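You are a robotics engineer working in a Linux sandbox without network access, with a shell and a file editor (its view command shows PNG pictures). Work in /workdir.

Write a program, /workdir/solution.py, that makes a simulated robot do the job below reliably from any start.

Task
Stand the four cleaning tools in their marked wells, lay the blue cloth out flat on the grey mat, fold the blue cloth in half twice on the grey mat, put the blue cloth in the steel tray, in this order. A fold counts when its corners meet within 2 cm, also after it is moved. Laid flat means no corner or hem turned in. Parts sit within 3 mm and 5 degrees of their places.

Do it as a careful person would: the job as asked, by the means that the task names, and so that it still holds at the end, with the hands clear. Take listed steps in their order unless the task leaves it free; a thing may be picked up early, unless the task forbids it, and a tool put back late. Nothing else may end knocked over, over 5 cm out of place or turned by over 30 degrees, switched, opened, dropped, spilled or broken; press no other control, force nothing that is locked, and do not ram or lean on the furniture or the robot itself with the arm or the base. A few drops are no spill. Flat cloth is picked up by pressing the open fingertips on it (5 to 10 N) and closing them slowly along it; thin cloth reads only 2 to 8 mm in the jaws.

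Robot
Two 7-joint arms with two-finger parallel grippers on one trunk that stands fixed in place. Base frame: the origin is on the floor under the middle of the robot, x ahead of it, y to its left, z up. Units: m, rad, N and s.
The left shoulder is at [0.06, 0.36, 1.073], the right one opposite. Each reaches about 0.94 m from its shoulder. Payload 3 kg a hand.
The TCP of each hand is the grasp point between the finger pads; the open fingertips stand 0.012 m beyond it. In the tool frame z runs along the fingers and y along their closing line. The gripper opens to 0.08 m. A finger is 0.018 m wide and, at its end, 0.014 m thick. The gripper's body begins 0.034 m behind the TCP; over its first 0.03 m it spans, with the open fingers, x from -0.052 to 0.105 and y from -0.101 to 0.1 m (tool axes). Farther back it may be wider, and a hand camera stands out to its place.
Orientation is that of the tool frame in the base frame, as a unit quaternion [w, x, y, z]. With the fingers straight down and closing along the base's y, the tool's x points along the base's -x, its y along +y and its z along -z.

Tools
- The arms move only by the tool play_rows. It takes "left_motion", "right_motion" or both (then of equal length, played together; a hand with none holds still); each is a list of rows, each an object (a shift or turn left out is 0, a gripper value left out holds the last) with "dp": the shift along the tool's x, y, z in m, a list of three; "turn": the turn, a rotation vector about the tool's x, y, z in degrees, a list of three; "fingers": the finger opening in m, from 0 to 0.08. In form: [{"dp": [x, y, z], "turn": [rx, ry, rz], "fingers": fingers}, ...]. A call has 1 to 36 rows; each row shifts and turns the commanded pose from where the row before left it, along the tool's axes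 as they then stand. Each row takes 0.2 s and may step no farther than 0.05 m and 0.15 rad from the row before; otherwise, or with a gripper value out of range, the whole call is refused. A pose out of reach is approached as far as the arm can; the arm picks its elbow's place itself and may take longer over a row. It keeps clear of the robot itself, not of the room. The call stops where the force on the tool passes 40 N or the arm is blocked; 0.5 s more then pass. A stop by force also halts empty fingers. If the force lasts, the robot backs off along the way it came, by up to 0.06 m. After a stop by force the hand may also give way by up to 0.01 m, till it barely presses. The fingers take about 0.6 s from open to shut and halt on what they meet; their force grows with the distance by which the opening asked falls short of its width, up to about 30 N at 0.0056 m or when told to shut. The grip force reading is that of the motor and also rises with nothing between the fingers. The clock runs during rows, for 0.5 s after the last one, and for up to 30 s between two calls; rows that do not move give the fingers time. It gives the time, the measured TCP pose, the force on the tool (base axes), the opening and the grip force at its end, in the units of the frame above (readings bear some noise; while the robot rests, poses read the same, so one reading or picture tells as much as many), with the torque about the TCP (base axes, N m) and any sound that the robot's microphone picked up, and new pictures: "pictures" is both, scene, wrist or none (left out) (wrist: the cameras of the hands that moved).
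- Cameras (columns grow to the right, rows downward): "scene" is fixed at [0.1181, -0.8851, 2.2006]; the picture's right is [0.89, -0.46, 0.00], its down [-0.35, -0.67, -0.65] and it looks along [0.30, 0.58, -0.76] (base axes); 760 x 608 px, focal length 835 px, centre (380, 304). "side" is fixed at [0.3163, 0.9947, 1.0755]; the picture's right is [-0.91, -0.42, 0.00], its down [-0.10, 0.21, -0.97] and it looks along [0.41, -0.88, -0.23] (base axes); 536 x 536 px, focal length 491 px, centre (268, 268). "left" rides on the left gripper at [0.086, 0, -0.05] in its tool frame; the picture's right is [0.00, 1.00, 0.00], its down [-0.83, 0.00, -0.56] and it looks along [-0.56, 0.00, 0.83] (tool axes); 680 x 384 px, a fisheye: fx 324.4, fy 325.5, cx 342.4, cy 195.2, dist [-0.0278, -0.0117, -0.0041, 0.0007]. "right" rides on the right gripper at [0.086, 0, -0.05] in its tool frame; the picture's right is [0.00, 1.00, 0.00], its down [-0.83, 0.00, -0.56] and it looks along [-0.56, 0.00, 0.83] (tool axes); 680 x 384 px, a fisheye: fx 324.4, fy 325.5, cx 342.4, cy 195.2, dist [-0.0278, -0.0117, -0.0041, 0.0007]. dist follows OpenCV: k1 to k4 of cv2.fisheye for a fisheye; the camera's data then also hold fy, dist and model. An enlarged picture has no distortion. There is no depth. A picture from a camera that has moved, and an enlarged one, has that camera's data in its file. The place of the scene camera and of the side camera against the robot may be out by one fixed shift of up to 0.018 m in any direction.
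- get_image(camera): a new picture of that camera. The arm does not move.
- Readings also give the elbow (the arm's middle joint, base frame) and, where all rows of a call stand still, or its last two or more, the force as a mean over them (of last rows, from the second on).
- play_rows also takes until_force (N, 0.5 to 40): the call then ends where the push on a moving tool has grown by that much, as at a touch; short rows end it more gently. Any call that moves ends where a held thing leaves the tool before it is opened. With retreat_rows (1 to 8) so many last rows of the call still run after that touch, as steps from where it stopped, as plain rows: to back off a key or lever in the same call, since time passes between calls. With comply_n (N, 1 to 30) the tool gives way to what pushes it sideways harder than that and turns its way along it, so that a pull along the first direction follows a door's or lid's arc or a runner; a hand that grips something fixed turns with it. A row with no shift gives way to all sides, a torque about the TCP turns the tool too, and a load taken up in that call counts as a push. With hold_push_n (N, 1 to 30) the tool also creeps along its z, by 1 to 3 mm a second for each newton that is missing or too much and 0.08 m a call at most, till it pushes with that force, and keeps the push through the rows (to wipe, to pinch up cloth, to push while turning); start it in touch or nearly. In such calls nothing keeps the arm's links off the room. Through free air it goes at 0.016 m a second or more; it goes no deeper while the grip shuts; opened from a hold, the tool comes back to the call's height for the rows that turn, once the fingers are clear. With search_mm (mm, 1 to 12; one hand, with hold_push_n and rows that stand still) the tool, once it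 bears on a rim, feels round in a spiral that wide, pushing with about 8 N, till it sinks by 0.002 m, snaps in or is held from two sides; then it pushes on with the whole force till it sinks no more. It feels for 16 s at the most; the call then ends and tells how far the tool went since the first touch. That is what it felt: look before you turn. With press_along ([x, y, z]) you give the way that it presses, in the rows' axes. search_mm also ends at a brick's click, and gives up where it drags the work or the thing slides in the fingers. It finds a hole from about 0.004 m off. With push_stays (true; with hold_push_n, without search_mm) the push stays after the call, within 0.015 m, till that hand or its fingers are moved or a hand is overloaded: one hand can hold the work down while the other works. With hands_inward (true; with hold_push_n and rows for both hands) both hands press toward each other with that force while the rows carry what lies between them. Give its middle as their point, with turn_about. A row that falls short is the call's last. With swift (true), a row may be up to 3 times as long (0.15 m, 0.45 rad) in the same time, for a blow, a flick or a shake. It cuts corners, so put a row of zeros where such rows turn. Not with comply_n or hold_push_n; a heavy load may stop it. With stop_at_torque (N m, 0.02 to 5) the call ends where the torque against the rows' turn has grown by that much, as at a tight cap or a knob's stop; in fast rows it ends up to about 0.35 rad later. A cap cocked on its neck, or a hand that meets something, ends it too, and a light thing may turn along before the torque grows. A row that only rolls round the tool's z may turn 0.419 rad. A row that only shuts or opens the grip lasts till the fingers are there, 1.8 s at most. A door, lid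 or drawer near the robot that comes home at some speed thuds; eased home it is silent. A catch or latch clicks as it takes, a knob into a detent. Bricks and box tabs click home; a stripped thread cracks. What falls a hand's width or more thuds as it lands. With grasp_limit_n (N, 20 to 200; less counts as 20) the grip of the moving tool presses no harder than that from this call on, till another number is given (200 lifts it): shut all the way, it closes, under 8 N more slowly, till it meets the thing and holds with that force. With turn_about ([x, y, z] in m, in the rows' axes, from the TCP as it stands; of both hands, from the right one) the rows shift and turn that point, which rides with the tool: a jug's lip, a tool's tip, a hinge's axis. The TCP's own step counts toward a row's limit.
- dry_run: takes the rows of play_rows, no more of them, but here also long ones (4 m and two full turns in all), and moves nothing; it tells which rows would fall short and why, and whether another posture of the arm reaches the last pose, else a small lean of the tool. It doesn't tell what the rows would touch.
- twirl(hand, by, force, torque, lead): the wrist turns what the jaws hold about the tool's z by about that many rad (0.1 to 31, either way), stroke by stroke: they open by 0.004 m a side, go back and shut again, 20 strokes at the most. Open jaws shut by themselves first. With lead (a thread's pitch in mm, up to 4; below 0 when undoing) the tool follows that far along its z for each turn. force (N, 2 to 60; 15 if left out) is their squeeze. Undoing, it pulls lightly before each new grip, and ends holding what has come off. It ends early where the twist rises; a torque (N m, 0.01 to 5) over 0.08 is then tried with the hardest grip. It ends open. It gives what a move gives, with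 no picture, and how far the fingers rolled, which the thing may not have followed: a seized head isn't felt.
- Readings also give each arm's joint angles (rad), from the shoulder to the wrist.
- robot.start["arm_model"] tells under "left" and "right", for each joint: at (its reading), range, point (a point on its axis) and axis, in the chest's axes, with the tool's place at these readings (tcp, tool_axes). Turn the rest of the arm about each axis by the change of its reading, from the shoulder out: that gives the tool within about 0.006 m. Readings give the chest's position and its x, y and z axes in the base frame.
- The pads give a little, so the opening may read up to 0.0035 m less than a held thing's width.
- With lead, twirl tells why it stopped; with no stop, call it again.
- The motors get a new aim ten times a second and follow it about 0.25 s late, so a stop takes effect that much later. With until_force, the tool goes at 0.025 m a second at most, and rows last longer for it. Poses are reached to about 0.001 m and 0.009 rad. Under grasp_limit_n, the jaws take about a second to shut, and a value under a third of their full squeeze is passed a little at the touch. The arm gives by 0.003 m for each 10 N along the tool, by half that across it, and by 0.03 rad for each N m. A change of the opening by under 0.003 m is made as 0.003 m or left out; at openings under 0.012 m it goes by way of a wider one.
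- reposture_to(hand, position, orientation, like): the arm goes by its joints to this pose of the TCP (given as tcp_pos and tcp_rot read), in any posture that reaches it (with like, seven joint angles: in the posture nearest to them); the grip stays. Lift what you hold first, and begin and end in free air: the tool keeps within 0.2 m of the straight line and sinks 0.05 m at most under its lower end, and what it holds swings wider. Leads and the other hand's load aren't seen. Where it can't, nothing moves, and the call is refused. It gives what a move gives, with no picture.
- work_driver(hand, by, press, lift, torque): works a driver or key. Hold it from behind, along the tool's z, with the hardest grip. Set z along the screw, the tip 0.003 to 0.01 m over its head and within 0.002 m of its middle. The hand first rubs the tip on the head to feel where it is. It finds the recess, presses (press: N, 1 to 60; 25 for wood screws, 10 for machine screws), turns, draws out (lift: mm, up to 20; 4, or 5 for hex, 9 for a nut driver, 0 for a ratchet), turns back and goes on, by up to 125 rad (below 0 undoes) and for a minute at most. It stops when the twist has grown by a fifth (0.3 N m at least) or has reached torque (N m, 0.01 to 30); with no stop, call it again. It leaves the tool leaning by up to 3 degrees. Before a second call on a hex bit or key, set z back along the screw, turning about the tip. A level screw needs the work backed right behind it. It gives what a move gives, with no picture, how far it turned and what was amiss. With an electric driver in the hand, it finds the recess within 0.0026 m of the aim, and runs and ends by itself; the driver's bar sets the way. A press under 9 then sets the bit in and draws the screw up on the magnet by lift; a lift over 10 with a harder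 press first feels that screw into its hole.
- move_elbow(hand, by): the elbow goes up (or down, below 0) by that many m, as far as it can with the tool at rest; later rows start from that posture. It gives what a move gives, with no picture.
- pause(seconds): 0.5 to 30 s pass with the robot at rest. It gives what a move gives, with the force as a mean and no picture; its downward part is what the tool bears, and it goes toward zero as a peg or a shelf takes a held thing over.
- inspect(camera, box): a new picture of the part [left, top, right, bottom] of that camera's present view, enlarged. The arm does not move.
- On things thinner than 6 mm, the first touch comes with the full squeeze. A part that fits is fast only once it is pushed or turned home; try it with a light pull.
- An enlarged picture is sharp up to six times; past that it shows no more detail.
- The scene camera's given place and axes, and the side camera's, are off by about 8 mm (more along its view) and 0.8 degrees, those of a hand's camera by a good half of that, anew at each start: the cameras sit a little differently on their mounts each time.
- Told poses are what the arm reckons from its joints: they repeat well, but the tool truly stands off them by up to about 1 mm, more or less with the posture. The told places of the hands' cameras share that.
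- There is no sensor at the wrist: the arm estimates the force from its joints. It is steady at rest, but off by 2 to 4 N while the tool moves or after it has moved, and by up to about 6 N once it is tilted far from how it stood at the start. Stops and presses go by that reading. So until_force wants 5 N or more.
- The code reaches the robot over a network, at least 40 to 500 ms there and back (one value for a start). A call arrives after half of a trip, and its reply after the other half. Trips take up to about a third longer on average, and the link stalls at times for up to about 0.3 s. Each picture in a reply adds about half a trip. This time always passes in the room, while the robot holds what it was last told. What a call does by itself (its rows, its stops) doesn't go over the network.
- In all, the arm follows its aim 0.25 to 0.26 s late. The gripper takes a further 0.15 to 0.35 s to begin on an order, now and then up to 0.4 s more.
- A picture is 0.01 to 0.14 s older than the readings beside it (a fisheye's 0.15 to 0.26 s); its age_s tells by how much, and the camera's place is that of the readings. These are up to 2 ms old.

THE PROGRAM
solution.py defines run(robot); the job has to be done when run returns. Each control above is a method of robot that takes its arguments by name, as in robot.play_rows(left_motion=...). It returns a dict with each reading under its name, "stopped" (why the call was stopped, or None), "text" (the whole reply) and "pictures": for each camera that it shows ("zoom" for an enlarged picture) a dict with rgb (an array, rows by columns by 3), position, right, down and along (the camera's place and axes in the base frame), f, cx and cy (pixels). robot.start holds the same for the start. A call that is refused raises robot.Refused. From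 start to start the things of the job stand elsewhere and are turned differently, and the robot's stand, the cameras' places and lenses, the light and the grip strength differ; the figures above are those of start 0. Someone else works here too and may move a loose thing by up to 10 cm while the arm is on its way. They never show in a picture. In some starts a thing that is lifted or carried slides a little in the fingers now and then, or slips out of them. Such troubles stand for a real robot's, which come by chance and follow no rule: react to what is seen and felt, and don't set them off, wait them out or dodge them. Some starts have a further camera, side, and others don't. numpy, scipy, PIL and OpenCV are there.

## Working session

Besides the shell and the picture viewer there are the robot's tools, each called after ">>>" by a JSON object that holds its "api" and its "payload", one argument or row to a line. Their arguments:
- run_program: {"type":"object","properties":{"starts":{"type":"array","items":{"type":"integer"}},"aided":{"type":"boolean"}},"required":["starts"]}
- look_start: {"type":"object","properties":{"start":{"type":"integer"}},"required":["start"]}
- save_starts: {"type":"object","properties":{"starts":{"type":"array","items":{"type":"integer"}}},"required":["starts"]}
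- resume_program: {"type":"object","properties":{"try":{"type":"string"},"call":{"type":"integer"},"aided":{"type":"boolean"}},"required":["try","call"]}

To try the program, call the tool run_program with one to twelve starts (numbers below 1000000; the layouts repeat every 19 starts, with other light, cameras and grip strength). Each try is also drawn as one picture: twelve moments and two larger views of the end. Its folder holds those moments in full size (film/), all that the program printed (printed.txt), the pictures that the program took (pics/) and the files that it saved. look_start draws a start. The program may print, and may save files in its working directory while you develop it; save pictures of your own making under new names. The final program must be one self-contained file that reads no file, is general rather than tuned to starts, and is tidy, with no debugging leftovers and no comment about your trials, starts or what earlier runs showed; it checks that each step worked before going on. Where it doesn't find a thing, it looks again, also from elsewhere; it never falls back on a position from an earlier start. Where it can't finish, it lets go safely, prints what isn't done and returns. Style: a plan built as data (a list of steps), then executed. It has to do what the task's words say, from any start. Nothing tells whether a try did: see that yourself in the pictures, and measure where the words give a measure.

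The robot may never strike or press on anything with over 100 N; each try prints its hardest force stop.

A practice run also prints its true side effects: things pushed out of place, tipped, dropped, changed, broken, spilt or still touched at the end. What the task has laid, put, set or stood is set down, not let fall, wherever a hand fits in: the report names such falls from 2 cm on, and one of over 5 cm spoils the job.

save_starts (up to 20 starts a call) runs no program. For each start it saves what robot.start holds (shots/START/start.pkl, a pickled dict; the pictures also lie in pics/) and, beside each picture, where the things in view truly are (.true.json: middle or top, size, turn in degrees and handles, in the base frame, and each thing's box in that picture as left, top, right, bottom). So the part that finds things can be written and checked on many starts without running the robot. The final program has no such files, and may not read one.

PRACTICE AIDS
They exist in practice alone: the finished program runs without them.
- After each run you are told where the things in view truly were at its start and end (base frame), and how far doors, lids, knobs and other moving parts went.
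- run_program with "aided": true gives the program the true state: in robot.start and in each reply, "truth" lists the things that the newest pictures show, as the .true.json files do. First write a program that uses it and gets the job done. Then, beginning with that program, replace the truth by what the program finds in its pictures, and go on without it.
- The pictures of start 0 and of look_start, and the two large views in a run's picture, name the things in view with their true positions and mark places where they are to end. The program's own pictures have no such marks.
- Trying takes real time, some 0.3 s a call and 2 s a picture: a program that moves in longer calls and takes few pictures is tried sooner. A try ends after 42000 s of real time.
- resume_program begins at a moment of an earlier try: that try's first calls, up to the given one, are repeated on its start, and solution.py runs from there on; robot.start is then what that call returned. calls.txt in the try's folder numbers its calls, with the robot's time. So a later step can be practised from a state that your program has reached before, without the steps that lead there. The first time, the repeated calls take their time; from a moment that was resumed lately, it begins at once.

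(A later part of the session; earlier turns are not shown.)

```bash
cd /workdir && sed -n 860,1290p solution.py
```

```text
    def travel(self, goal, fingers=None):
        """Goes over the tools to a pose, and turns only where the leaflet is well away."""
        line = self.scene.mat[0] + 0.1
        start, end = (pose.at_height(max(pose.at[2], OVER_TOOLS + 0.0015 * np.linalg.norm(pose.tilt)))
                      for pose in (self.pose, goal))
        way = [start] + [pose.moved(min(0, line - pose.at[0]) * X) for pose in (start, end)] + [end, goal]
        self.arms.follow({"left": way}, [1] * len(way), fingers)

    def feel_way(self, goal, force, step=0.005):
        """Goes slowly to a pose; tells whether the hand met something on the way."""
        count = int(np.linalg.norm(goal.at - self.pose.at) / step) + 1
        return self.arms.play(self.arms.rows({"left": [goal]}, [count]), until_force=force) is not None

    def note(self, tool, views, grid):
        """Looks for a tool in some views; tells whether it was found."""
        seat = self.seat(tool)
        if best_match(views, tool, seat[None], ABOVE_RIM)[1] > 0.35:
            self.travel(Pose(seat.at(0.16), 80), WIDE_OPEN)
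            if self.sight(tool, seat, 0.008, ABOVE_RIM):
                self.scene.stances[tool] = seat
                return True
        stance, score = find_tool(views, tool, grid)
        self.scene.stances.pop(tool, None)
        if score > 1.05:
            self.scene.stances[tool] = self.grounded(stance.foot) if stance.upright else stance
        return score > 1.05

    def find_tools(self):
        """Finds the tools that are not in their wells yet, from more and more places if need be."""
        mat, views = self.scene.mat, []
        missing = [tool for tool in TOOLS if not self.seated(tool)]
        for poses, middle, reach in TOOL_SEARCHES:
            if missing:
                self.travel(self.arms.in_reach("left", poses[0].moved(mat)), WIDE_OPEN)
                views += look_round(self.arms, "left", mat, poses)
                missing = [tool for tool in missing if not self.note(tool, views, Grid(mat + middle, *reach, 0.004))]

    def inspect(self, tool):
        """Measures a fallen tool from close above it."""
        middle = level(self.scene.stances[tool].at(tool.length / 2))
        over = middle + min(0, self.scene.mat[0] + 0.1 - middle[0]) * X
        self.travel(self.arms.in_reach("left", CLOSE_VIEWS[0].moved(over)), WIDE_OPEN)
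        if not self.note(tool, look_round(self.arms, "left", over, CLOSE_VIEWS), Grid(middle, 0.09, 0.09, 0.003)):
            raise Trouble(f"the {tool.name} is not where it was")

    def rate(self, pose, opening, stance, obstacles):
        """How good a pose is for taking or setting down a tool: by the room round the hand,
        the camera's sight of the tool and the turn of the wrist."""
        above = pose.moved(0.06 * Z)
        reachable = self.arms.reaches("left", pose) and self.arms.reaches("left", above)
        if not reachable or self.arms.allowed_yaw("left", pose) != pose.yaw:
            return -np.inf
        room = min(clearance(pose.moved(lift * Z), opening, obstacles) for lift in (0, 0.025, 0.06))
        sight = distance_to_line(obstacles, stance.foot + 0.03 * stance.axis, above.at + above.axes @ CAMERA)
        return 100 * min(room, 0.008) + 10 * min(room, 0.02) + 10 * min(sight, 0.02) - abs(pose.yaw) / 1500

    def plan(self, tool):
        """(rating, pose for taking an upright tool, yaw for setting it into its well)."""
        stance, seat, obstacles, plans = self.scene.stances[tool], self.seat(tool), self.scene.obstacles(tool), []
        for pitch in (0, 6, -6, 12, -12, 18, -18, 24, -24):
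            grips = [Pose(stance.foot + tool.grip * Z, yaw).leant(pitch, yaw) for yaw in range(-195, 120, 15)]
            held = stance.in_hand(grips[0])
            taking, grip = max(((self.rate(grip, tool.opening, stance, obstacles), grip) for grip in grips),
                               key=itemgetter(0))
            setting, yaw = max((self.rate(setting_pose(seat, held, other.yaw), tool.opening, seat, obstacles)
                                - abs(other.yaw - grip.yaw) / 1500, other.yaw) for other in grips)
            plans.append((min(taking, setting) + 0.1 * max(taking, setting) - abs(pitch) / 80, grip, yaw))
        return max(plans, key=itemgetter(0))

    def sight(self, tool, stance, reach, heights=WHOLE):
        """Measures a tool again from where the hand is; gives None if it is not about there."""
        view = self.arms.look("left")
        found = fit_level([view], tool, stance, heights, reach + 0.003)
        there = paint_match(view, tool, found[None], heights)[0] > 0.6 and apart(found.foot, stance.foot) < reach
        return found if there else None

    def take(self, tool, grip, opening, hover):
        """Grips a tool, feeling the way down from a height, and gives its stance in the hand."""
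        stance = self.scene.stances[tool]
        held = stance.in_hand(grip)
        self.travel(grip.moved((hover + 0.02) * Z), WIDE_OPEN)
        stance = self.sight(tool, stance, 0.01)
        if not stance:
            raise Trouble(f"the {tool.name} is not where it was")
        grip = grip.to(stance.foot - grip.axes @ held.foot)
        self.arms.move({"left": grip.moved(hover * Z)}, fingers=opening)
        self.arms.set_fingers(["left"], opening)
        if self.feel_way(grip, 6) and self.pose.at[2] > min(grip.at[2] + 0.01, 0.03):
            raise Trouble(f"the hand met something on its way down to the {tool.name}")
        self.arms.set_fingers(["left"], 0)
        if not 0.004 < self.arms.opening("left") < opening - 0.008:
            raise Trouble(f"the fingers missed the {tool.name}")
        return held

    def look_at_held(self, tool, held):
        """Checks that the tool is still in the hand; gives its stance there, and the view."""
        view = self.arms.look("left")
        if self.arms.opening("left") < 0.002:
            raise Trouble(f"the {tool.name} slipped out of the fingers")
        return fit_held(view, tool, self.pose, held), view

    def route(self, tool, held, end):
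        """The lowest and shortest clear way for a held tool, from here to over a pose."""
        obstacles = self.scene.obstacles(tool)

        def clear(start, goal):
            poses = [start.blend(goal, share) for share in np.linspace(0, 1, 20)]
            return all(clearance(pose, tool.opening - 0.016, obstacles) > 0.008
                       and distance_to_line(obstacles, held.in_room(pose).foot + tool.radius_above(0) * Z, pose.at)
                       > tool.radius_above(0) + 0.007 for pose in poses)

        for height in (0.038, 0.135):
            start, goal = (pose.moved((height - held.in_room(pose).foot[2]) * Z) for pose in (self.pose, end))
            shifts = sorted(Grid(np.zeros(3), 0.12, 0.12, 0.04).points.reshape(-1, 3), key=np.linalg.norm)
            for shift, share in itertools.product(shifts, (0.5, 0, 1)):
                turned_so = start.blend(goal, share)
                via = turned_so.to(start.blend(goal, 0.5).at + shift)
                if self.arms.reaches("left", via) and clear(start, via) and clear(via, goal):
                    return [start, via, goal]
        return [start, start.blend(goal, 0.5), goal]

    def carry(self, tool, held, end):
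        start, via, goal = self.route(tool, held, end)
        self.arms.move({"left": start}, 0.015)
        legs = [int(apart(one.at, other.at) / 0.02) + 1 for one, other in ((start, via), (via, goal))]
        self.arms.follow({"left": [via, goal]}, legs)

    def insert(self, tool, held, yaw):
        """Lowers the tool into its well, and aims anew after each touch of the rim.
        Gives the tool's stance in the hand, and whether it went in."""
        seat = self.seat(tool)
        for miss in (0 * X, 0 * X, *(0.0015 * heading(yaw + turn) for turn in (0, 180, 90, 270))):
            held, _ = self.look_at_held(tool, held)
            self.arms.move({"left": setting_pose(seat, held, yaw).moved(0.028 * Z)}, 0.015)
            held, view = self.look_at_held(tool, held)
            foot = fit_level([view], tool, held.in_room(self.pose), (0, 0.03)).foot
            well, _ = find_well([view], tool, seat.foot, (0.003, 0.003), 0.0002, level(view.camera()[0] - foot))
            self.arms.move({"left": self.pose.moved(level(well - foot) + miss - 0.004 * Z)}, 0.002)
            self.feel_way(self.pose.moved((WELL_FLOOR - 0.003 - held.in_room(self.pose).foot[2]) * Z), 9, 0.003)
            if held.in_room(self.pose).foot[2] < WELL_FLOOR + 0.007:
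                return held, True
            self.arms.move({"left": self.pose.moved(0.014 * Z)}, 0.007)
        return held, False

    def let_go(self, tool):
        self.arms.set_fingers(["left"], tool.opening)
        self.arms.move({"left": self.pose.moved(0.06 * Z)}, 0.02)
        self.arms.set_fingers(["left"], WIDE_OPEN)

    def stand_in_well(self, tool, grip, yaw):
        origin = self.scene.stances[tool]
        held = self.take(tool, grip, tool.opening, 0.05)
        self.carry(tool, held, setting_pose(self.seat(tool), held, yaw))
        held, went_in = self.insert(tool, held, yaw)
        if not went_in:
            back = setting_pose(origin, held, grip.yaw)
            self.carry(tool, held, back)
            self.feel_way(back.moved(-0.01 * Z), 6)
        self.let_go(tool)
        if not self.sight(tool, self.seat(tool), 0.008, ABOVE_RIM):
            raise Trouble(f"the {tool.name} did not go into its well")
        self.scene.stances[tool] = self.seat(tool)

    def grips_on_fallen(self, tool, stance, heights, pitches):
        """(rating, grip, opening) for grips across a fallen tool."""
        obstacles = self.scene.obstacles(tool)
        for height, turn, pitch in itertools.product(heights, range(-360, 361, 180), pitches):
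            at, yaw = stance.at(height), bearing(stance.axis) + turn
            grip = Pose(level(at) + max(at[2], 0.018) * Z, yaw).leant(pitch, yaw)
            opening = 2 * tool.radius_near(height) + 0.018
            if lowest(grip) > 0.006:
                rating = min(self.rate(grip, opening, stance, obstacles), 0.8)
                yield rating - abs(height - 0.035) - abs(pitch) / 900, grip, opening

    def places_on_mat(self, tool):
        """(rating, stance) for standing a tool on the mat, or laying it where it can be stood up from."""
        obstacles = self.scene.obstacles(tool)
        for x, y in itertools.product((-0.12, -0.04), (0.06, 0, -0.06)):
            spot = self.scene.mat + vec(x, y, MAT_TOP)
            room = min(0.15, distance_to_line(obstacles, spot, spot + 0.01 * X)) - 0.1 * abs(y) + 0.01 * x
            yield 0.4 + room, Stance(spot, Z)
            for turn in (-90, 90):
                axis = heading(bearing(spot - SHOULDER["left"]) + turn)
                lying = Stance(spot + tool.radius_above(0) * Z - tool.length / 2 * axis, axis)
                if any(rating > 0.6 and lying.in_hand(grip).axis[0] < 0
                       for rating, grip, _ in self.grips_on_fallen(tool, lying, [tool.grip], [-42])):
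                    yield room, lying

    def rescues(self, tool):
        """Ways to take a fallen tool to the mat, as (rating, grip, opening, pose for letting go).
        It is stood up where the grip allows that, and else laid down to be gripped anew."""
        stance, places = self.scene.stances[tool], list(self.places_on_mat(tool))
        grips = self.grips_on_fallen(tool, stance, (tool.grip, 0.045, 0.03, 0.012), (0, 17, -14, -28, -42))
        for (rating, grip, opening), (bonus, goal) in itertools.product([g for g in grips if g[0] > -2], places):
            held, outward = stance.in_hand(grip), bearing(goal.foot - SHOULDER["left"])
            for end in (setting_pose(goal, held, outward + turn) for turn in (-90, 90)):
                if lowest(end) > 0.006 and np.linalg.norm(end.tilt) < 55 and self.arms.reaches("left", end):
                    yield rating + bonus, grip, opening, end

    def rescue(self, tool):
        self.inspect(tool)
        if self.scene.stances[tool].upright:
            return
        rating, grip, opening, end = max(self.rescues(tool), key=itemgetter(0), default=(-np.inf,) * 4)
        if rating < -1:
            raise Trouble(f"there is no room to take the fallen {tool.name}")
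        held = self.take(tool, grip, opening, 0.11)
        self.arms.move({"left": self.pose.moved(0.06 * Z)}, 0.015)
        self.travel(end.moved(0.025 * Z))
        self.feel_way(end.moved(-0.01 * Z), 6, 0.003)
        stance = held.in_room(self.pose)
        self.scene.stances[tool] = self.grounded(stance.foot) if stance.upright else stance
        self.arms.move({"left": self.pose.moved(0.001 * Z)})
        self.arms.set_fingers(["left"], min(WIDE_OPEN, opening + 0.02))
        self.arms.move({"left": self.pose.moved(-0.05 * self.pose.axes[:, 2])}, 0.015)

    def next_move(self):
        waiting = [tool for tool in self.scene.stances if not self.seated(tool)]
        fallen = [tool for tool in waiting if not self.scene.stances[tool].upright]
        plans = [(tool, *self.plan(tool)) for tool in waiting if tool not in fallen]
        tool, rating, grip, yaw = max(plans, key=lambda plan: min(plan[1], 1.1) - plan[0].length,
                                      default=(None, -1, None, None))
        if fallen and (rating < 0 or max((way[0] for way in self.rescues(fallen[0])), default=0) > 0.45):
            self.rescue(fallen[0])
        elif rating < 0:
            raise Trouble(f"there is no room to take the {tool.name}")
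        else:
            self.stand_in_well(tool, grip, yaw)

    def stand_all(self):
        self.find_tools()
        for _ in range(3 * len(TOOLS)):
            if not all(map(self.seated, self.scene.stances)):
                self.next_move()
        missing = [tool.name for tool in TOOLS if not self.seated(tool)]
        if missing:
            raise Trouble(f"the {missing[0]} is not in its well")

    def recover(self):
        """Frees the hand after trouble, without letting anything fall."""
        if self.arms.opening("left") > 0.003 and self.arms.reply["left_grasp_force"] > 10:
            self.feel_way(self.pose.at_height(0.015), 6)
        self.arms.set_fingers(["left"], np.clip(self.arms.opening("left") + 0.016, 0.04, WIDE_OPEN))
        self.arms.rise(["left"], OVER_TOOLS + 0.03)


# ---------------------------------------------------------------------------- finding the cloth and the tray

CLOTH = 0.276           # the length of a hem
CLOTH_TOP = 0.003
TRAY_HALF = 0.105
TRAY_RIM = 0.025
TRAY_FLOOR = 0.004


def blueness(colours):
    return (colours[..., 2] - colours[..., 0]) / (colours[..., 2] + colours[..., 0] + 0.15)


def from_above(views, grid, tone):
    """A tone at each point, by the view that looks down on it most steeply; nan where none does."""
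    slants = [np.where(view.shows(grid.points), unit(grid.points - view.camera()[0])[..., 2], 0) for view in views]
    tones = np.array([tone(view.colours(grid.points)) for view in views])
    return np.where(np.min(slants, 0) < -0.5, np.take_along_axis(tones, np.argmin(slants, 0)[None], 0)[0], np.nan)


class Outline:
    """The cloth as seen from above: the points of its rim, and the smallest rectangle round it."""

    def __init__(self, rim, whole, views):
        self.rim, self.whole, self.views = rim, whole, views
        self.contour = rim[:, :2].astype(np.float32)
        self.area = cv2.contourArea(self.contour)
        middle, _, turn = cv2.minAreaRect(self.contour * 1000)
        self.middle = level(middle) / 1000
        self.ahead, self.left = heading(wrap(turn, 90)), heading(wrap(turn, 90) + 90)
        self.size = np.ptp(rim @ self.ahead), np.ptp(rim @ self.left)

    def outermost(self, direction):
        extent = self.rim @ unit(direction)
        return self.rim[extent > extent.max() - 0.0007].mean(0)

    def corner(self, ahead, left):
        return self.outermost(ahead * self.ahead + left * self.left)

    def angle_at(self, point, radius=0.025):
        """The angle that the cloth fills round a point of its rim."""
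        return 2 * sum(self.inside(point + radius * heading(angle)) > 0 for angle in range(0, 360, 2))

    def is_full_square(self):
        """Whether the whole cloth shows, with straight hems of full length and sharp corners."""
        corners = np.array([self.corner(*signs) for signs in ((-1, -1), (1, -1), (1, 1), (-1, 1))])
        hems = np.roll(corners, -1, 0) - corners
        bulge = max(((self.rim - corner) @ np.cross(unit(hem), Z)).max() for corner, hem in zip(corners, hems))
        return (self.area > 0.93 * CLOTH ** 2 and np.linalg.norm(hems, axis=1).min() > CLOTH - 0.02
                and bulge < 0.014 and max(map(self.angle_at, corners)) <= 112)

    def within(self, middle, half, turn=0):
        """Whether the cloth lies inside a rectangle."""
        return (abs((self.rim - middle) @ turned(turn * Z)) <= half).all()

    def inside(self, point):
        """How far a point lies inside the rim; below 0 if it is outside."""
        return cv2.pointPolygonTest(self.contour, (float(point[0]), float(point[1])), True)

    def near_hem(self):
        """The two points on the robot's side that look most like the ends of a hem that lies
        straight: by hand, and with the direction that leads from the hem into the cloth."""
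        tips = {tuple(self.outermost(heading(angle))) for angle in range(0, 360, 15)}

        def likeness(ends):
            right, left = np.array(ends)
            span, along = apart(right, left), unit(left - right)
            inward = np.cross(along, Z)
            if inward[0] < 0.4 or not 0.17 < span < CLOTH + 0.012:
                return -np.inf
            hem = [abs(self.inside(point)) < 0.005 for point in np.linspace(right, left, 20)]
            sides = [abs(self.inside(end + step * inward)) < 0.005 for end in (right, left) for step in (0.012, 0.024)]
            behind = max((right - self.rim) @ inward)
            return np.mean(hem) + 0.4 * np.mean(sides) + 8 * min(span, CLOTH - 0.008) - 8 * behind + 0.3 * inward[0]

        ends = max(itertools.permutations(tips, 2), key=likeness)
        if likeness(ends) == -np.inf:
            raise Trouble("the cloth offers nothing to take it by")
        right, left = np.array(ends)
        return {"left": left, "right": right}, np.cross(unit(left - right), Z)


def find_cloth(views, middle, reach_x, reach_y):
    """The outline of the largest blue patch on the bench, or None."""
    grid = Grid(level(middle) + CLOTH_TOP * Z, reach_x, reach_y, 0.0008)
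    blue = from_above(views, grid, blueness)
    unseen = cv2.dilate(np.pad(np.isnan(blue)[1:-1, 1:-1], 1, constant_values=True).astype(np.uint8), np.ones((5, 5)))
    mask = cv2.morphologyEx((np.nan_to_num(blue) > 0.16).astype(np.uint8), cv2.MORPH_OPEN, np.ones((3, 3)))
    patches = cv2.findContours(mask, cv2.RETR_EXTERNAL, cv2.CHAIN_APPROX_NONE)[0]
    patch = max(patches, key=cv2.contourArea, default=None)
    if patch is None or cv2.contourArea(patch) * grid.step ** 2 < 0.004:
        return None
    columns, rows = patch[:, 0].T
    return Outline(grid.place(rows, columns) - CLOTH_TOP * Z, not unseen[rows, columns].any(), views)


def find_tray(views, middle):
    """The middle and the turn of the tray, or None."""
    rim, normals = outline(np.zeros(3), vec(TRAY_HALF, TRAY_HALF, 0), 12)
    grid = Grid(level(middle) + TRAY_RIM * Z, 0.26, 0.26, 0.002)
    return find_shape(views, grid, rim, normals, range(-42, 46, 3), 0.003)


def find_right_edge(view, start):
    """The y of the bench's right edge, which is sought from a bare point of the bench on."""
    points = level(start) + np.arange(0, 0.4, 0.0005)[:, None, None] * -Y + np.linspace(-0.05, 0.05, 21)[:, None] * X
    colours = np.median(view.colours(points), 1)
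    unlike = np.linalg.norm(colours - np.median(colours[:60], 0), axis=1) * view.shows(points).all(1)
    beyond = np.flatnonzero(np.convolve(unlike > 0.12, np.ones(30), "valid") == 30)
    if not len(beyond):
        raise Trouble("the bench's edge is not to be seen")
    return points[beyond[0], 0, 1]


# ---------------------------------------------------------------------------- handling the cloth

PINCH = 0.04            # how far the fingers are open before they pinch
TOUCH = 0.015           # the height of the TCP when the fingertips rest on the cloth
LANE = -0.026           # the cloth lies this far to the left of the mat's middle, clear of the tools
FLAT_PLACE, HALF_PLACE, PACKET_PLACE = vec(-0.017, LANE, 0), vec(-0.1, LANE, 0), vec(-0.1, LANE - 0.069, 0)
CLOTH_SEARCHES = (vec(-0.2, -0.33, 0.33), vec(-0.24, -0.05, 0.36), vec(-0.05, -0.3, 0.36), vec(-0.3, -0.42, 0.36))
TRAY_AREA = vec(0.145, -0.325, 0)       # the middle of the area in which the tray is sought
TRAY_SEARCHES = (vec(-0.085, 0, 0.3), vec(-0.16, 0.08, 0.34), vec(-0.16, -0.1, 0.34))
HEM_GRIP = 0.012        # a hem is pinched this far in, so that the outer finger comes down beside it
MIDDLE_GRIP = {"left": 0.137, "right": 0.134}       # from the far hem; the slant makes up for the second fold's
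OVERLAP = 0.007         # the upper layers draw back by this much when they bend round the second fold
PACKET_DIAGONAL = 0.193
OVERHANG = 0.036        # so far the packet's corner can stand out over the bench without drooping
CLAMP_BEARING = 78      # the way the fingers point when they take that corner
CLAMP_POSTURE = (-2.0, 1.1, 1.25, 2.35, -0.1, 1.0, -3.45)       # leaves the joints room for the way to the tray

# Paths of both hands as (x from the mat's middle, height, rows). The hanging hem meets the mat
# at a shallow slope, so that it trails and is not turned under.
LAY_PATH = ((-0.1, 0.3, 9), (0.14, 0.28, 8), (0.14, 0.264, 2), (0.095, 0.243, 3), (0.06, 0.222, 2),
            (0.013, 0.183, 3), (-0.055, 0.118, 4), (-0.1, 0.055, 3), (-0.125, 0.019, 3))
FOLD_PATH = ((-0.001, 0.145, 9), (-0.031, 0.121, 5), (-0.119, 0.043, 7), (-0.149, 0.019, 3))


def abreast(hand, point, height, inward=X):
    """A pose for work with both hands on a hem: the cameras are on the outer sides."""
    return Pose(level(point) + height * Z, bearing(inward) - 90 * SIDE[hand])


class ClothHands:
    """The looks and moves that all work on the cloth is made of."""

    def __init__(self, arms, scene):
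        self.arms, self.scene = arms, scene

    def see(self, poses, middle, reach=0.26):
        """Gives the cloth's outline as seen from some poses, and from higher up if need be."""
        self.arms.rise(HANDS, 0.13)
        views = []
        for more in (0, 0.1):
            views += self.arms.look_from({hand: pose.moved(more * Z) for hand, pose in poses.items()})
            cloth = find_cloth(views, middle, reach + more, reach + more)
            if cloth and cloth.whole:
                self.scene.cloth = cloth
                return cloth
        raise Trouble("the cloth is not where it should be")

    def see_with_both(self, middle, inward=X):
        aside = 0.11 * np.cross(Z, inward)
        return self.see({hand: abreast(hand, middle + SIDE[hand] * aside, 0.23, inward) for hand in HANDS}, middle)

    def search(self):
        """Looks for the cloth all over the bench, with the right hand."""
        park(self.arms, self.scene, HANDS)
        views = []
        for place in CLOTH_SEARCHES:
            views += self.arms.look_from({"right": Pose(self.scene.mat + place, 0)})
            cloth = find_cloth(views, self.scene.mat - 0.18 * Y, 0.3, 0.41)
            if cloth and cloth.whole:
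                return cloth
        raise Trouble("the cloth is not to be seen")

    def glide(self, ways, counts):
        """Leads hands that hold the cloth through their poses."""
        reachable = {hand: [self.arms.in_reach(hand, pose) for pose in way] for hand, way in ways.items()}
        self.arms.follow(reachable, counts, persist=True)

    def shift(self, hands, shifts, counts):
        """Moves the hands to places given from where they are."""
        self.glide({hand: [self.arms.pose(hand).moved(shift) for shift in shifts] for hand in hands}, counts)
```

```bash
cd /workdir && sed -n 1290,1680p solution.py
```

```text
        self.glide({hand: [self.arms.pose(hand).moved(shift) for shift in shifts] for hand in hands}, counts)

    def holds(self, hand):
        return 0.0006 < self.arms.opening(hand) < 0.018

    def check_hold(self, hands):
        if not all(map(self.holds, hands)):
            raise Trouble("the cloth is not in the fingers")

    def bear_down(self, poses, opening, force, run_up=0 * X):
        """Sets the fingertips on the cloth and presses them down. With a run-up, they come in
        low from that side."""
        if min(clearance(pose.at_height(TOUCH), opening, self.scene.obstacles()) for pose in poses.values()) < 0:
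            raise Trouble("there is no room for the hands on the cloth")
        self.arms.move({hand: pose.moved(run_up).at_height(0.13) for hand, pose in poses.items()}, fingers=opening)
        ways = {hand: [pose.moved(run_up).at_height(0.029), pose.at_height(0.024), pose.at_height(TOUCH + 0.004)]
                for hand, pose in poses.items()}
        self.arms.follow(ways, [3, 1 + int(np.linalg.norm(run_up) / 0.012), 1])
        self.arms.press(poses, force)

    def iron(self, spots, run_up=0 * X):
        """Presses some spots of the cloth flat."""
        self.bear_down(spots, 0, 6, run_up)
        self.arms.press(spots, 15)
        self.shift(spots, [0.06 * Z], [2])

    def stroke(self, ways, counts, force):
        """Slides the fingertips along, pressing all the while."""
        flat = {hand: [pose.at_height(self.arms.pose(hand).at[2]) for pose in way] for hand, way in ways.items()}
        self.arms.follow(flat, counts, hold_push_n=force)
        self.shift(ways, [0.06 * Z], [3])

    def pinch(self, grips, opening=PINCH, draw=0 * X, pace=1):
        """Closes the pressed fingertips along the cloth, in steps of so many rows each. With a
        direction to draw in, the finger ahead stays where it is and the other one scoops."""
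        widths = [opening, *np.arange(opening - 0.004, 0.0035, -0.004).repeat(pace), 0, 0, 0, 0]
        for _ in range(2):
            self.bear_down(grips, opening, 8)
            rows = {hand: [{"fingers": float(after),
                            "dp": (grip.axes.T @ draw * (before - after) / 2 + 0.00002 * (-1) ** k * X).tolist()}
                           for k, (before, after) in enumerate(zip(widths, widths[1:]))]
                    for hand, grip in grips.items()}
            self.arms.play(rows, persist=True, hold_push_n=8)
            grips = {hand: grip for hand, grip in grips.items() if not self.holds(hand)}
            if not grips:
                return
        raise Trouble("the fingers did not get hold of the cloth")

    def undo_pinch(self, steps, drift=0 * X):
        """Opens both hands step by step while they press, which draws the cloth flat, and lifts them."""
        self.arms.press(HANDS, 5)
        self.arms.play({hand: [{"dp": (self.arms.pose(hand).axes.T @ drift).tolist(), "fingers": 0.005 * k}
                               for k in range(1, steps + 1)] + [{}] for hand in HANDS}, persist=True, hold_push_n=5)
        self.shift(HANDS, [0.03 * Z, 0.15 * Z], [2, 3])

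    def recover(self):
        """Lays down what the hands hold, and lifts them clear."""
        holding, mat = list(filter(self.holds, HANDS)), self.scene.mat
        if holding:
            poses = {hand: self.arms.pose(hand) for hand in holding}
            room = mat + vec(-0.17, -0.42, 0.02), mat + vec(-0.05, 0.1, 0.02)
            ends = {hand: [Pose(np.clip(pose.at - pose.at[2] * X, *room), pose.yaw)] for hand, pose in poses.items()}
            self.arms.play(self.arms.rows(ends, [20]), persist=True, until_force=10)
            self.arms.set_fingers(holding, PINCH)
        self.arms.rise(HANDS, 0.16)


class Folding(ClothHands):
    """Lays the cloth out on the mat and folds it."""

    def smooth_back(self, ends, inward):
        """Strokes what lies on top of the heap away from the hem."""
        start = Pose(ends["left"] + 0.087 * inward + 0.069 * np.cross(inward, Z), bearing(inward) + 90)
        self.bear_down({"right": start}, 0, 5)
        self.stroke({"right": [start.moved(0.07 * inward)]}, [7], 5)

    def find_heap(self):
        """Finds the cloth, and pulls it to the right if just its near left corner lies on the
        mat: pinched at the mat's edge, that corner would be bent up."""
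        heap = self.search()
        ends, inward = heap.near_hem()
        on_mat = {hand: end - self.scene.mat + MAT_HALF for hand, end in ends.items()}
        if on_mat["right"][1] < 0 and -0.004 < on_mat["left"][1] < 0.03 and on_mat["left"][0] > -0.04:
            start = abreast("right", ends["right"] + 0.02 * inward + 0.07 * np.cross(Z, inward), 0, inward)
            self.bear_down({"right": start}, 0, 5)
            self.stroke({"right": [start.moved(-(on_mat["left"][1] + 0.016) * Y)]}, [5], 5)
            heap = self.search()
        return heap

    def draw_over_mat(self, grips, path, turn=0):
        """Leads both hands along a path over the mat, as far apart as they gripped. The path
        may be turned about its end."""
        span, last, ahead = apart(grips["left"].at, grips["right"].at) + 0.001, path[-1][0], heading(turn)
        middle = self.scene.mat + vec(last, LANE, 0)
        ends = {hand: middle + SIDE[hand] * span / 2 * np.cross(Z, ahead) for hand in HANDS}
        self.glide({hand: [abreast(hand, end + (x - last) * ahead, height, ahead) for x, height, _ in path]
                    for hand, end in ends.items()}, [count for _, _, count in path])

    def lay_out(self):
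        """Lifts the cloth by the ends of a hem, and draws it over the mat as it comes down."""
        heap = self.find_heap()
        ends, inward = heap.near_hem()
        if heap.area < 0.8 * CLOTH ** 2:
            self.smooth_back(ends, inward)
        ends, inward = self.see_with_both((ends["left"] + ends["right"]) / 2 + 0.06 * inward, inward).near_hem()
        along = np.cross(Z, inward)
        grips = {hand: abreast(hand, ends[hand] + HEM_GRIP * inward - 0.015 * SIDE[hand] * along, 0, inward)
                 for hand in HANDS}
        self.pinch(grips, pace=4)       # slowly, so that the corners beside the fingers stay down
        self.glide({hand: [grip.at_height(0.06), grip.moved(0.03 * inward + 0.3 * Z)]
                    for hand, grip in grips.items()}, [3, 9])
        self.check_hold(HANDS)
        self.draw_over_mat(grips, LAY_PATH, 1)
        self.undo_pinch(8, -0.003 * X)
        self.iron_near_corners()

    def spread_near_corners(self):
        """Draws the near corners apart till they are in line with the far ones."""
        far, ahead, left = self.far_hem()
        starts, ways = {}, {}
        for hand in HANDS:
            corner, outward = self.scene.cloth.corner(-1, SIDE[hand]), SIDE[hand] * left
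            starts[hand] = abreast(hand, corner + 0.016 * ahead - 0.04 * outward, 0)
            ways[hand] = [starts[hand].moved(np.clip((far[hand] - corner) @ outward, 0, 0.03) * outward)]
        self.bear_down(starts, 0, 4)
        self.stroke(ways, [5], 4)

    def iron_near_corners(self):
        """Presses the marks of the pinch out."""
        cloth = self.see_with_both(self.scene.mat + FLAT_PLACE)
        if not cloth.is_full_square():
            self.spread_near_corners()
            cloth = self.see_with_both(self.scene.mat + FLAT_PLACE)
        spots = {hand: cloth.corner(-1, SIDE[hand]) + 0.014 * cloth.ahead - 0.009 * SIDE[hand] * cloth.left
                 for hand in HANDS}
        self.iron({hand: abreast(hand, spot, 0) for hand, spot in spots.items()})

    def check_flat(self):
        cloth = self.see_with_both(self.scene.mat + FLAT_PLACE)
        if not cloth.within(self.scene.mat, MAT_HALF + 0.003):
            raise Trouble("the cloth is not all on the mat")
        if not cloth.is_full_square():
            raise Trouble("a corner or hem of the cloth is turned in")

    def far_hem(self):
        """The far corners by hand, and the directions ahead and to the left that they give."""
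        far = {hand: self.scene.cloth.corner(1, SIDE[hand]) for hand in HANDS}
        left = unit(far["left"] - far["right"])
        return far, np.cross(left, Z), left

    def off_middle(self, hand):
        """How much longer the side hem is on one side of a pinch than on the other."""
        view, pose, steps = self.arms.look(hand), self.arms.pose(hand), np.arange(-0.15, 0.15, 0.001)
        line = level(pose.at) + CLOTH_TOP * Z + 0.008 * heading(pose.yaw) + np.outer(steps, heading(pose.yaw + 90))
        blue = steps[blueness(view.colours(line)) > 0.16]
        return abs(blue.min() + blue.max())

    def fold_first(self):
        """Lifts the cloth by the ends of its middle line, so that it hangs double, and lays it down."""
        far, ahead, left = self.far_hem()
        spots = {hand: far[hand] - MIDDLE_GRIP[hand] * ahead - 0.016 * SIDE[hand] * left for hand in HANDS}
        grips = {hand: self.arms.in_reach(hand, abreast(hand, spot, TOUCH, ahead)) for hand, spot in spots.items()}
        self.pinch(grips)
        if max(map(self.off_middle, HANDS)) > 0.016:
            self.undo_pinch(12)
            raise Trouble("the fingers have not got the cloth by its middle")
        self.glide({hand: [grip.at_height(0.05), grip.at_height(0.15)] for hand, grip in grips.items()}, [3, 6])
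        self.check_hold(HANDS)
        self.draw_over_mat(grips, FOLD_PATH)
        self.arms.set_fingers(HANDS, 0.05)
        self.shift(HANDS, [0.004 * Z] + [vec(-0.045, 0, height) for height in (0.004, 0.034, 0.13)], [1, 4, 2, 3])

    def check_half(self):
        middle = self.scene.mat + HALF_PLACE
        cloth = self.see({"left": abreast("left", middle + 0.06 * Y, 0.21),
                          "right": abreast("right", middle + vec(0.05, -0.28, 0), 0.24)}, middle)
        if not (0.125 < cloth.size[0] < 0.158 and 0.26 < cloth.size[1] < 0.292):
            raise Trouble("the corners of the first fold do not meet")

    def fold_second(self):
        """Scoops up the left end of the folded cloth and turns it over on to the right end."""
        far, ahead, left = self.far_hem()
        sites = far["left"] - np.outer(np.linspace(0.059, 0.079, 7), ahead) + CLOTH_TOP * Z
        edge = level(np.median(trace(self.scene.cloth.views[0], sites, np.tile(left, (7, 1)), 0.012, blueness)[0], 0))
        yaw, taken = bearing(ahead), 0.036
        radius = CLOTH / 2 - taken

        def arc(foot, angles):
            return [Pose(foot + radius * np.cos(np.radians(angle)) * left
                         + (0.022 + 0.85 * radius * np.sin(np.radians(angle))) * Z, yaw) for angle in angles]

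        self.pinch({"left": Pose(edge - 0.0155 * left, yaw).leant(1.6, bearing(-left))}, 0.041, -left)
        self.glide({"left": arc(level(self.arms.pose("left").at) - radius * left, (15, 30, 50, 70, 90))}, [2] * 5)
        self.check_hold(["left"])
        right_end = find_cloth([self.arms.look("right")], far["right"] - 0.05 * ahead, 0.12, 0.06)
        corner = right_end.outermost(ahead - left) if right_end else far["right"]
        self.glide({"right": [PARKED["right"].moved(self.scene.mat)]}, [1])
        end = Pose(corner - 0.062 * ahead + (taken - OVERLAP) * left + 0.032 * Z, yaw)
        self.glide({"left": arc(level(end.at) + radius * left, (110, 130, 150)) + [end]}, [2, 1, 1, 4])
        self.arms.set_fingers(["left"], 0.04)
        self.shift(["left"], [0.004 * Z, 0.002 * Z - 0.051 * left, 0.058 * Z - 0.051 * left], [1, 6, 3])


class Stowing(ClothHands):
    """Takes the folded cloth, here called the packet, to the tray. A pinch from above would
    spread its layers, so its open corner is slid over the bench's edge and clamped there."""

    def see_packet(self, pose, middle):
        packet = self.see({"right": pose}, middle, 0.2)
        if not 0.12 < min(packet.size) <= max(packet.size) < 0.168:
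            raise Trouble("the corners of the second fold do not meet")
        return packet

    def check_packet(self):
        park(self.arms, self.scene, ["left"])
        middle = self.scene.mat + PACKET_PLACE
        self.see_packet(Pose(middle + 0.2 * Z, 0).leant(20, 180), middle)

    def iron_open_corner(self):
        """Presses the four corners together; the low way in unrolls a tip that curls up."""
        packet = self.scene.cloth
        inward = unit(packet.left - packet.ahead)
        self.iron({"right": Pose(packet.corner(1, -1) + 0.016 * inward, bearing(inward))}, 0.105 * inward)

    def locate_tray(self, views=()):
        """Finds the tray in the views at hand, or else in new ones."""
        area = self.scene.mat + TRAY_AREA
        tray = views and find_tray(views, area)
        for place in TRAY_SEARCHES:
            if not tray:
                views = [*views, *self.arms.look_from({"right": Pose(area + place, 0).leant(15, 0)})]
                tray = find_tray(views, area)
        if not tray:
            raise Trouble("the tray is not to be seen")
        self.scene.tray = tray

    def over_edge(self, y):
        """The pose from which the right camera looks straight down at the bench's edge."""
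        return Pose(vec(self.scene.mat[0] - 0.105, y + 0.075, 0.25), 90).leant(10, -90)

    def slide_to_edge(self):
        """Turns the packet's open corner to the right and slides it out over the bench's edge."""
        packet, mat = self.scene.cloth, self.scene.mat
        view, = self.arms.look_from({"right": self.over_edge(mat[1] - 0.52)})
        self.scene.edge = find_right_edge(view, mat + vec(-0.105, -0.38, 0))
        outward = unit(packet.ahead - packet.left)
        start = Pose(packet.corner(1, -1) - PACKET_DIAGONAL / 2 * outward, bearing(-outward))
        end = vec(mat[0] - 0.105, self.scene.edge - OVERHANG, 0) + PACKET_DIAGONAL / 2 * heading(CLAMP_BEARING)
        self.bear_down({"right": start}, 0.07, 5)
        way = [Pose(vec(end[0], start.at[1] - 0.12, 0), CLAMP_BEARING), Pose(end, CLAMP_BEARING)]
        self.stroke({"right": way}, [12, 20], 5)

    def overhang(self):
        """Looks at the packet; gives its open corner and how far that stands out."""
        middle = vec(self.scene.mat[0] - 0.1, self.scene.edge + 0.06, 0)
        corner = self.see_packet(self.over_edge(self.scene.edge - OVERHANG), middle).outermost(-heading(CLAMP_BEARING))
        return corner, self.scene.edge - corner[1]

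    def check_at_edge(self):
        if not 0.027 < self.overhang()[1] < 0.05:
            raise Trouble("the cloth's corner does not stand out over the bench as it should")

    def clamp_corner(self):
        """Takes the open corner by its faces, with the hand nearly level, and lifts the packet.
        Gives the length that hangs down."""
        corner, overhang = self.overhang()
        inward, depth = heading(CLAMP_BEARING), min(0.022, overhang - 0.015)
        hanging = PACKET_DIAGONAL - depth

        def pose(along, height, tilt):
            return Pose(corner + (depth + along) * inward + height * Z, CLAMP_BEARING + 90).leant(tilt, CLAMP_BEARING)

        way_in = [pose(-0.09, 0.13, 70), pose(-0.066, 0.026, 70), pose(0, 0.002, 70)]
        way_up = [pose(0.003, 0.032, 70), pose(0.045, 0.11, 62), pose(hanging - 0.05, hanging + 0.05, 60)]
        self.arms.reposture("right", pose(-0.09, 0.2, 70), CLAMP_POSTURE)
        self.arms.follow({"right": way_in}, [2, 4, 5], 0.06)
        self.arms.set_fingers(["right"], 0)
        self.check_hold(["right"])
        self.arms.follow({"right": way_up}, [3, 6, 8], persist=True)
        self.check_hold(["right"])
        return hanging

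    def put_in_tray(self):
        """Lowers the packet's tip into the far right corner, and lays it toward the near left one."""
        self.locate_tray()
        hanging = self.clamp_corner()
        tray, turn = self.scene.tray
        back = heading(turn - 45)
        end = tray + (0.117 - hanging) * back
        path = ((hanging - 0.035, hanging + 0.045, 65, 22), (hanging - 0.004, hanging + 0.004, 65, 22),
                (hanging - 0.03, hanging - 0.024, 55, 15), (0.06, 0.072, 33, 5), (0.025, 0.042, 22, 0),
                (0, 0.028, 14, 0))
        way = [Pose(end + along * back + height * Z, turn + 45 + veer).leant(tilt, turn - 45 + veer)
               for along, height, tilt, veer in path]
        nearer = next((shift for shift in np.arange(0, 0.022, 0.002)
                       if self.arms.reaches("right", way[1].moved(-shift * X))), 0.022) * X
        way = [pose.moved(-nearer) for pose in way]
        self.arms.follow({"right": way[:2] + [self.arms.in_reach("right", pose) for pose in way[2:]]},
                         [10, 4, 2, 6, 3, 3], persist=True)
        self.arms.set_fingers(["right"], 0.03)
        sweep = 0.5 * nearer - 0.025 * back
        way_out = [0.006 * Z, 0.008 * Z + sweep, 0.03 * Z + 1.3 * sweep, 0.06 * Z + 1.3 * sweep]
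        self.shift(["right"], way_out, [1, 4, 2, 1])

    def see_in_tray(self):
        tray, _ = self.scene.tray
        packet = self.see({"right": Pose(tray + vec(-0.1, 0, 0.26), 0)}, tray, 0.2)
        self.locate_tray(packet.views)
        if apart(packet.middle, self.scene.tray[0]) > 0.07:
            raise Trouble("the cloth is not in the tray")
        return packet

    def lies_clear_of_rim(self, packet):
        tray, turn = self.scene.tray
        return packet.within(tray, vec(TRAY_HALF, TRAY_HALF, 0), turn)

    def settle_in_tray(self):
        """Slides the packet to the middle of the tray if a part of it lies on the rim."""
        packet, (tray, _) = self.scene.cloth, self.scene.tray
        if not self.lies_clear_of_rim(packet):
            start, end = (self.arms.in_reach("right", Pose(level(place), 0)) for place in (packet.middle, tray))
            self.bear_down({"right": start}, 0.05, 5)
            self.stroke({"right": [end]}, [8], 5)
            packet = self.see_in_tray()
        if not self.lies_clear_of_rim(packet):
            raise Trouble("a part of the cloth lies on the tray's rim")
        if max(packet.size) > 0.185:
            raise Trouble("the folds have come open in the tray")


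# ---------------------------------------------------------------------------- the plan

@dataclass
class Step:
    """An action with its check, and the way to free the hands after trouble. A step that
    builds on the one before it goes back to that one if its result does not hold any more."""
    goal: str
    action: callable
    recover: callable
    check: callable = lambda: None
    tries: int = 3
    builds_on: bool = False


def make_plan(robot):
    arms, scene = Arms(robot), Scene()
    racking, folding, stowing = Racking(arms, scene), Folding(arms, scene), Stowing(arms, scene)
    lift_hands = partial(arms.rise, HANDS, 0.2)
    return [
        Step("find the mat and the wells", partial(survey, arms, scene), lift_hands),
        Step("stand the four tools in their wells", racking.stand_all, racking.recover, tries=10),
        Step("set the right camera by the mat", partial(set_right_camera, arms, scene), lift_hands),
        Step("lay the cloth out flat on the mat", folding.lay_out, folding.recover, folding.check_flat, tries=4),
        Step("fold the cloth in half", folding.fold_first, folding.recover, folding.check_half, builds_on=True),
        Step("fold the cloth in half again", folding.fold_second, folding.recover, stowing.check_packet,
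             builds_on=True),
        Step("press the corners together", stowing.iron_open_corner, lift_hands, stowing.check_packet, builds_on=True),
        Step("slide the cloth to the bench's edge", stowing.slide_to_edge, stowing.recover, stowing.check_at_edge,
             builds_on=True),
        Step("put the cloth in the tray", stowing.put_in_tray, stowing.recover, stowing.see_in_tray, builds_on=True),
        Step("settle the folded cloth in the tray", stowing.settle_in_tray, lift_hands, tries=2, builds_on=True),
        Step("take the hands away", partial(park, arms, scene, HANDS), lift_hands),
    ]


def works(robot, *actions):
    """Runs some actions; tells whether they all went without trouble."""
    try:
        for action in actions:
            action()
    except (Trouble, robot.Refused, ValueError) as trouble:     # a fit to an empty picture gives a ValueError
        print("Trouble:", trouble)
        return False
    return True


def run(robot):
    plan, index = make_plan(robot), 0
    while index < len(plan) and plan[index].tries > 0:
        step = plan[index]
        step.tries -= 1
        if works(robot, step.action, step.check):
            index += 1
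            continue
        works(robot, step.recover)
        while plan[index].builds_on and not works(robot, plan[index - 1].check):
            index -= 1
    for step in plan[index:]:
        print("Not done:", step.goal)
    if index == len(plan):
        print("The job is done.")
```

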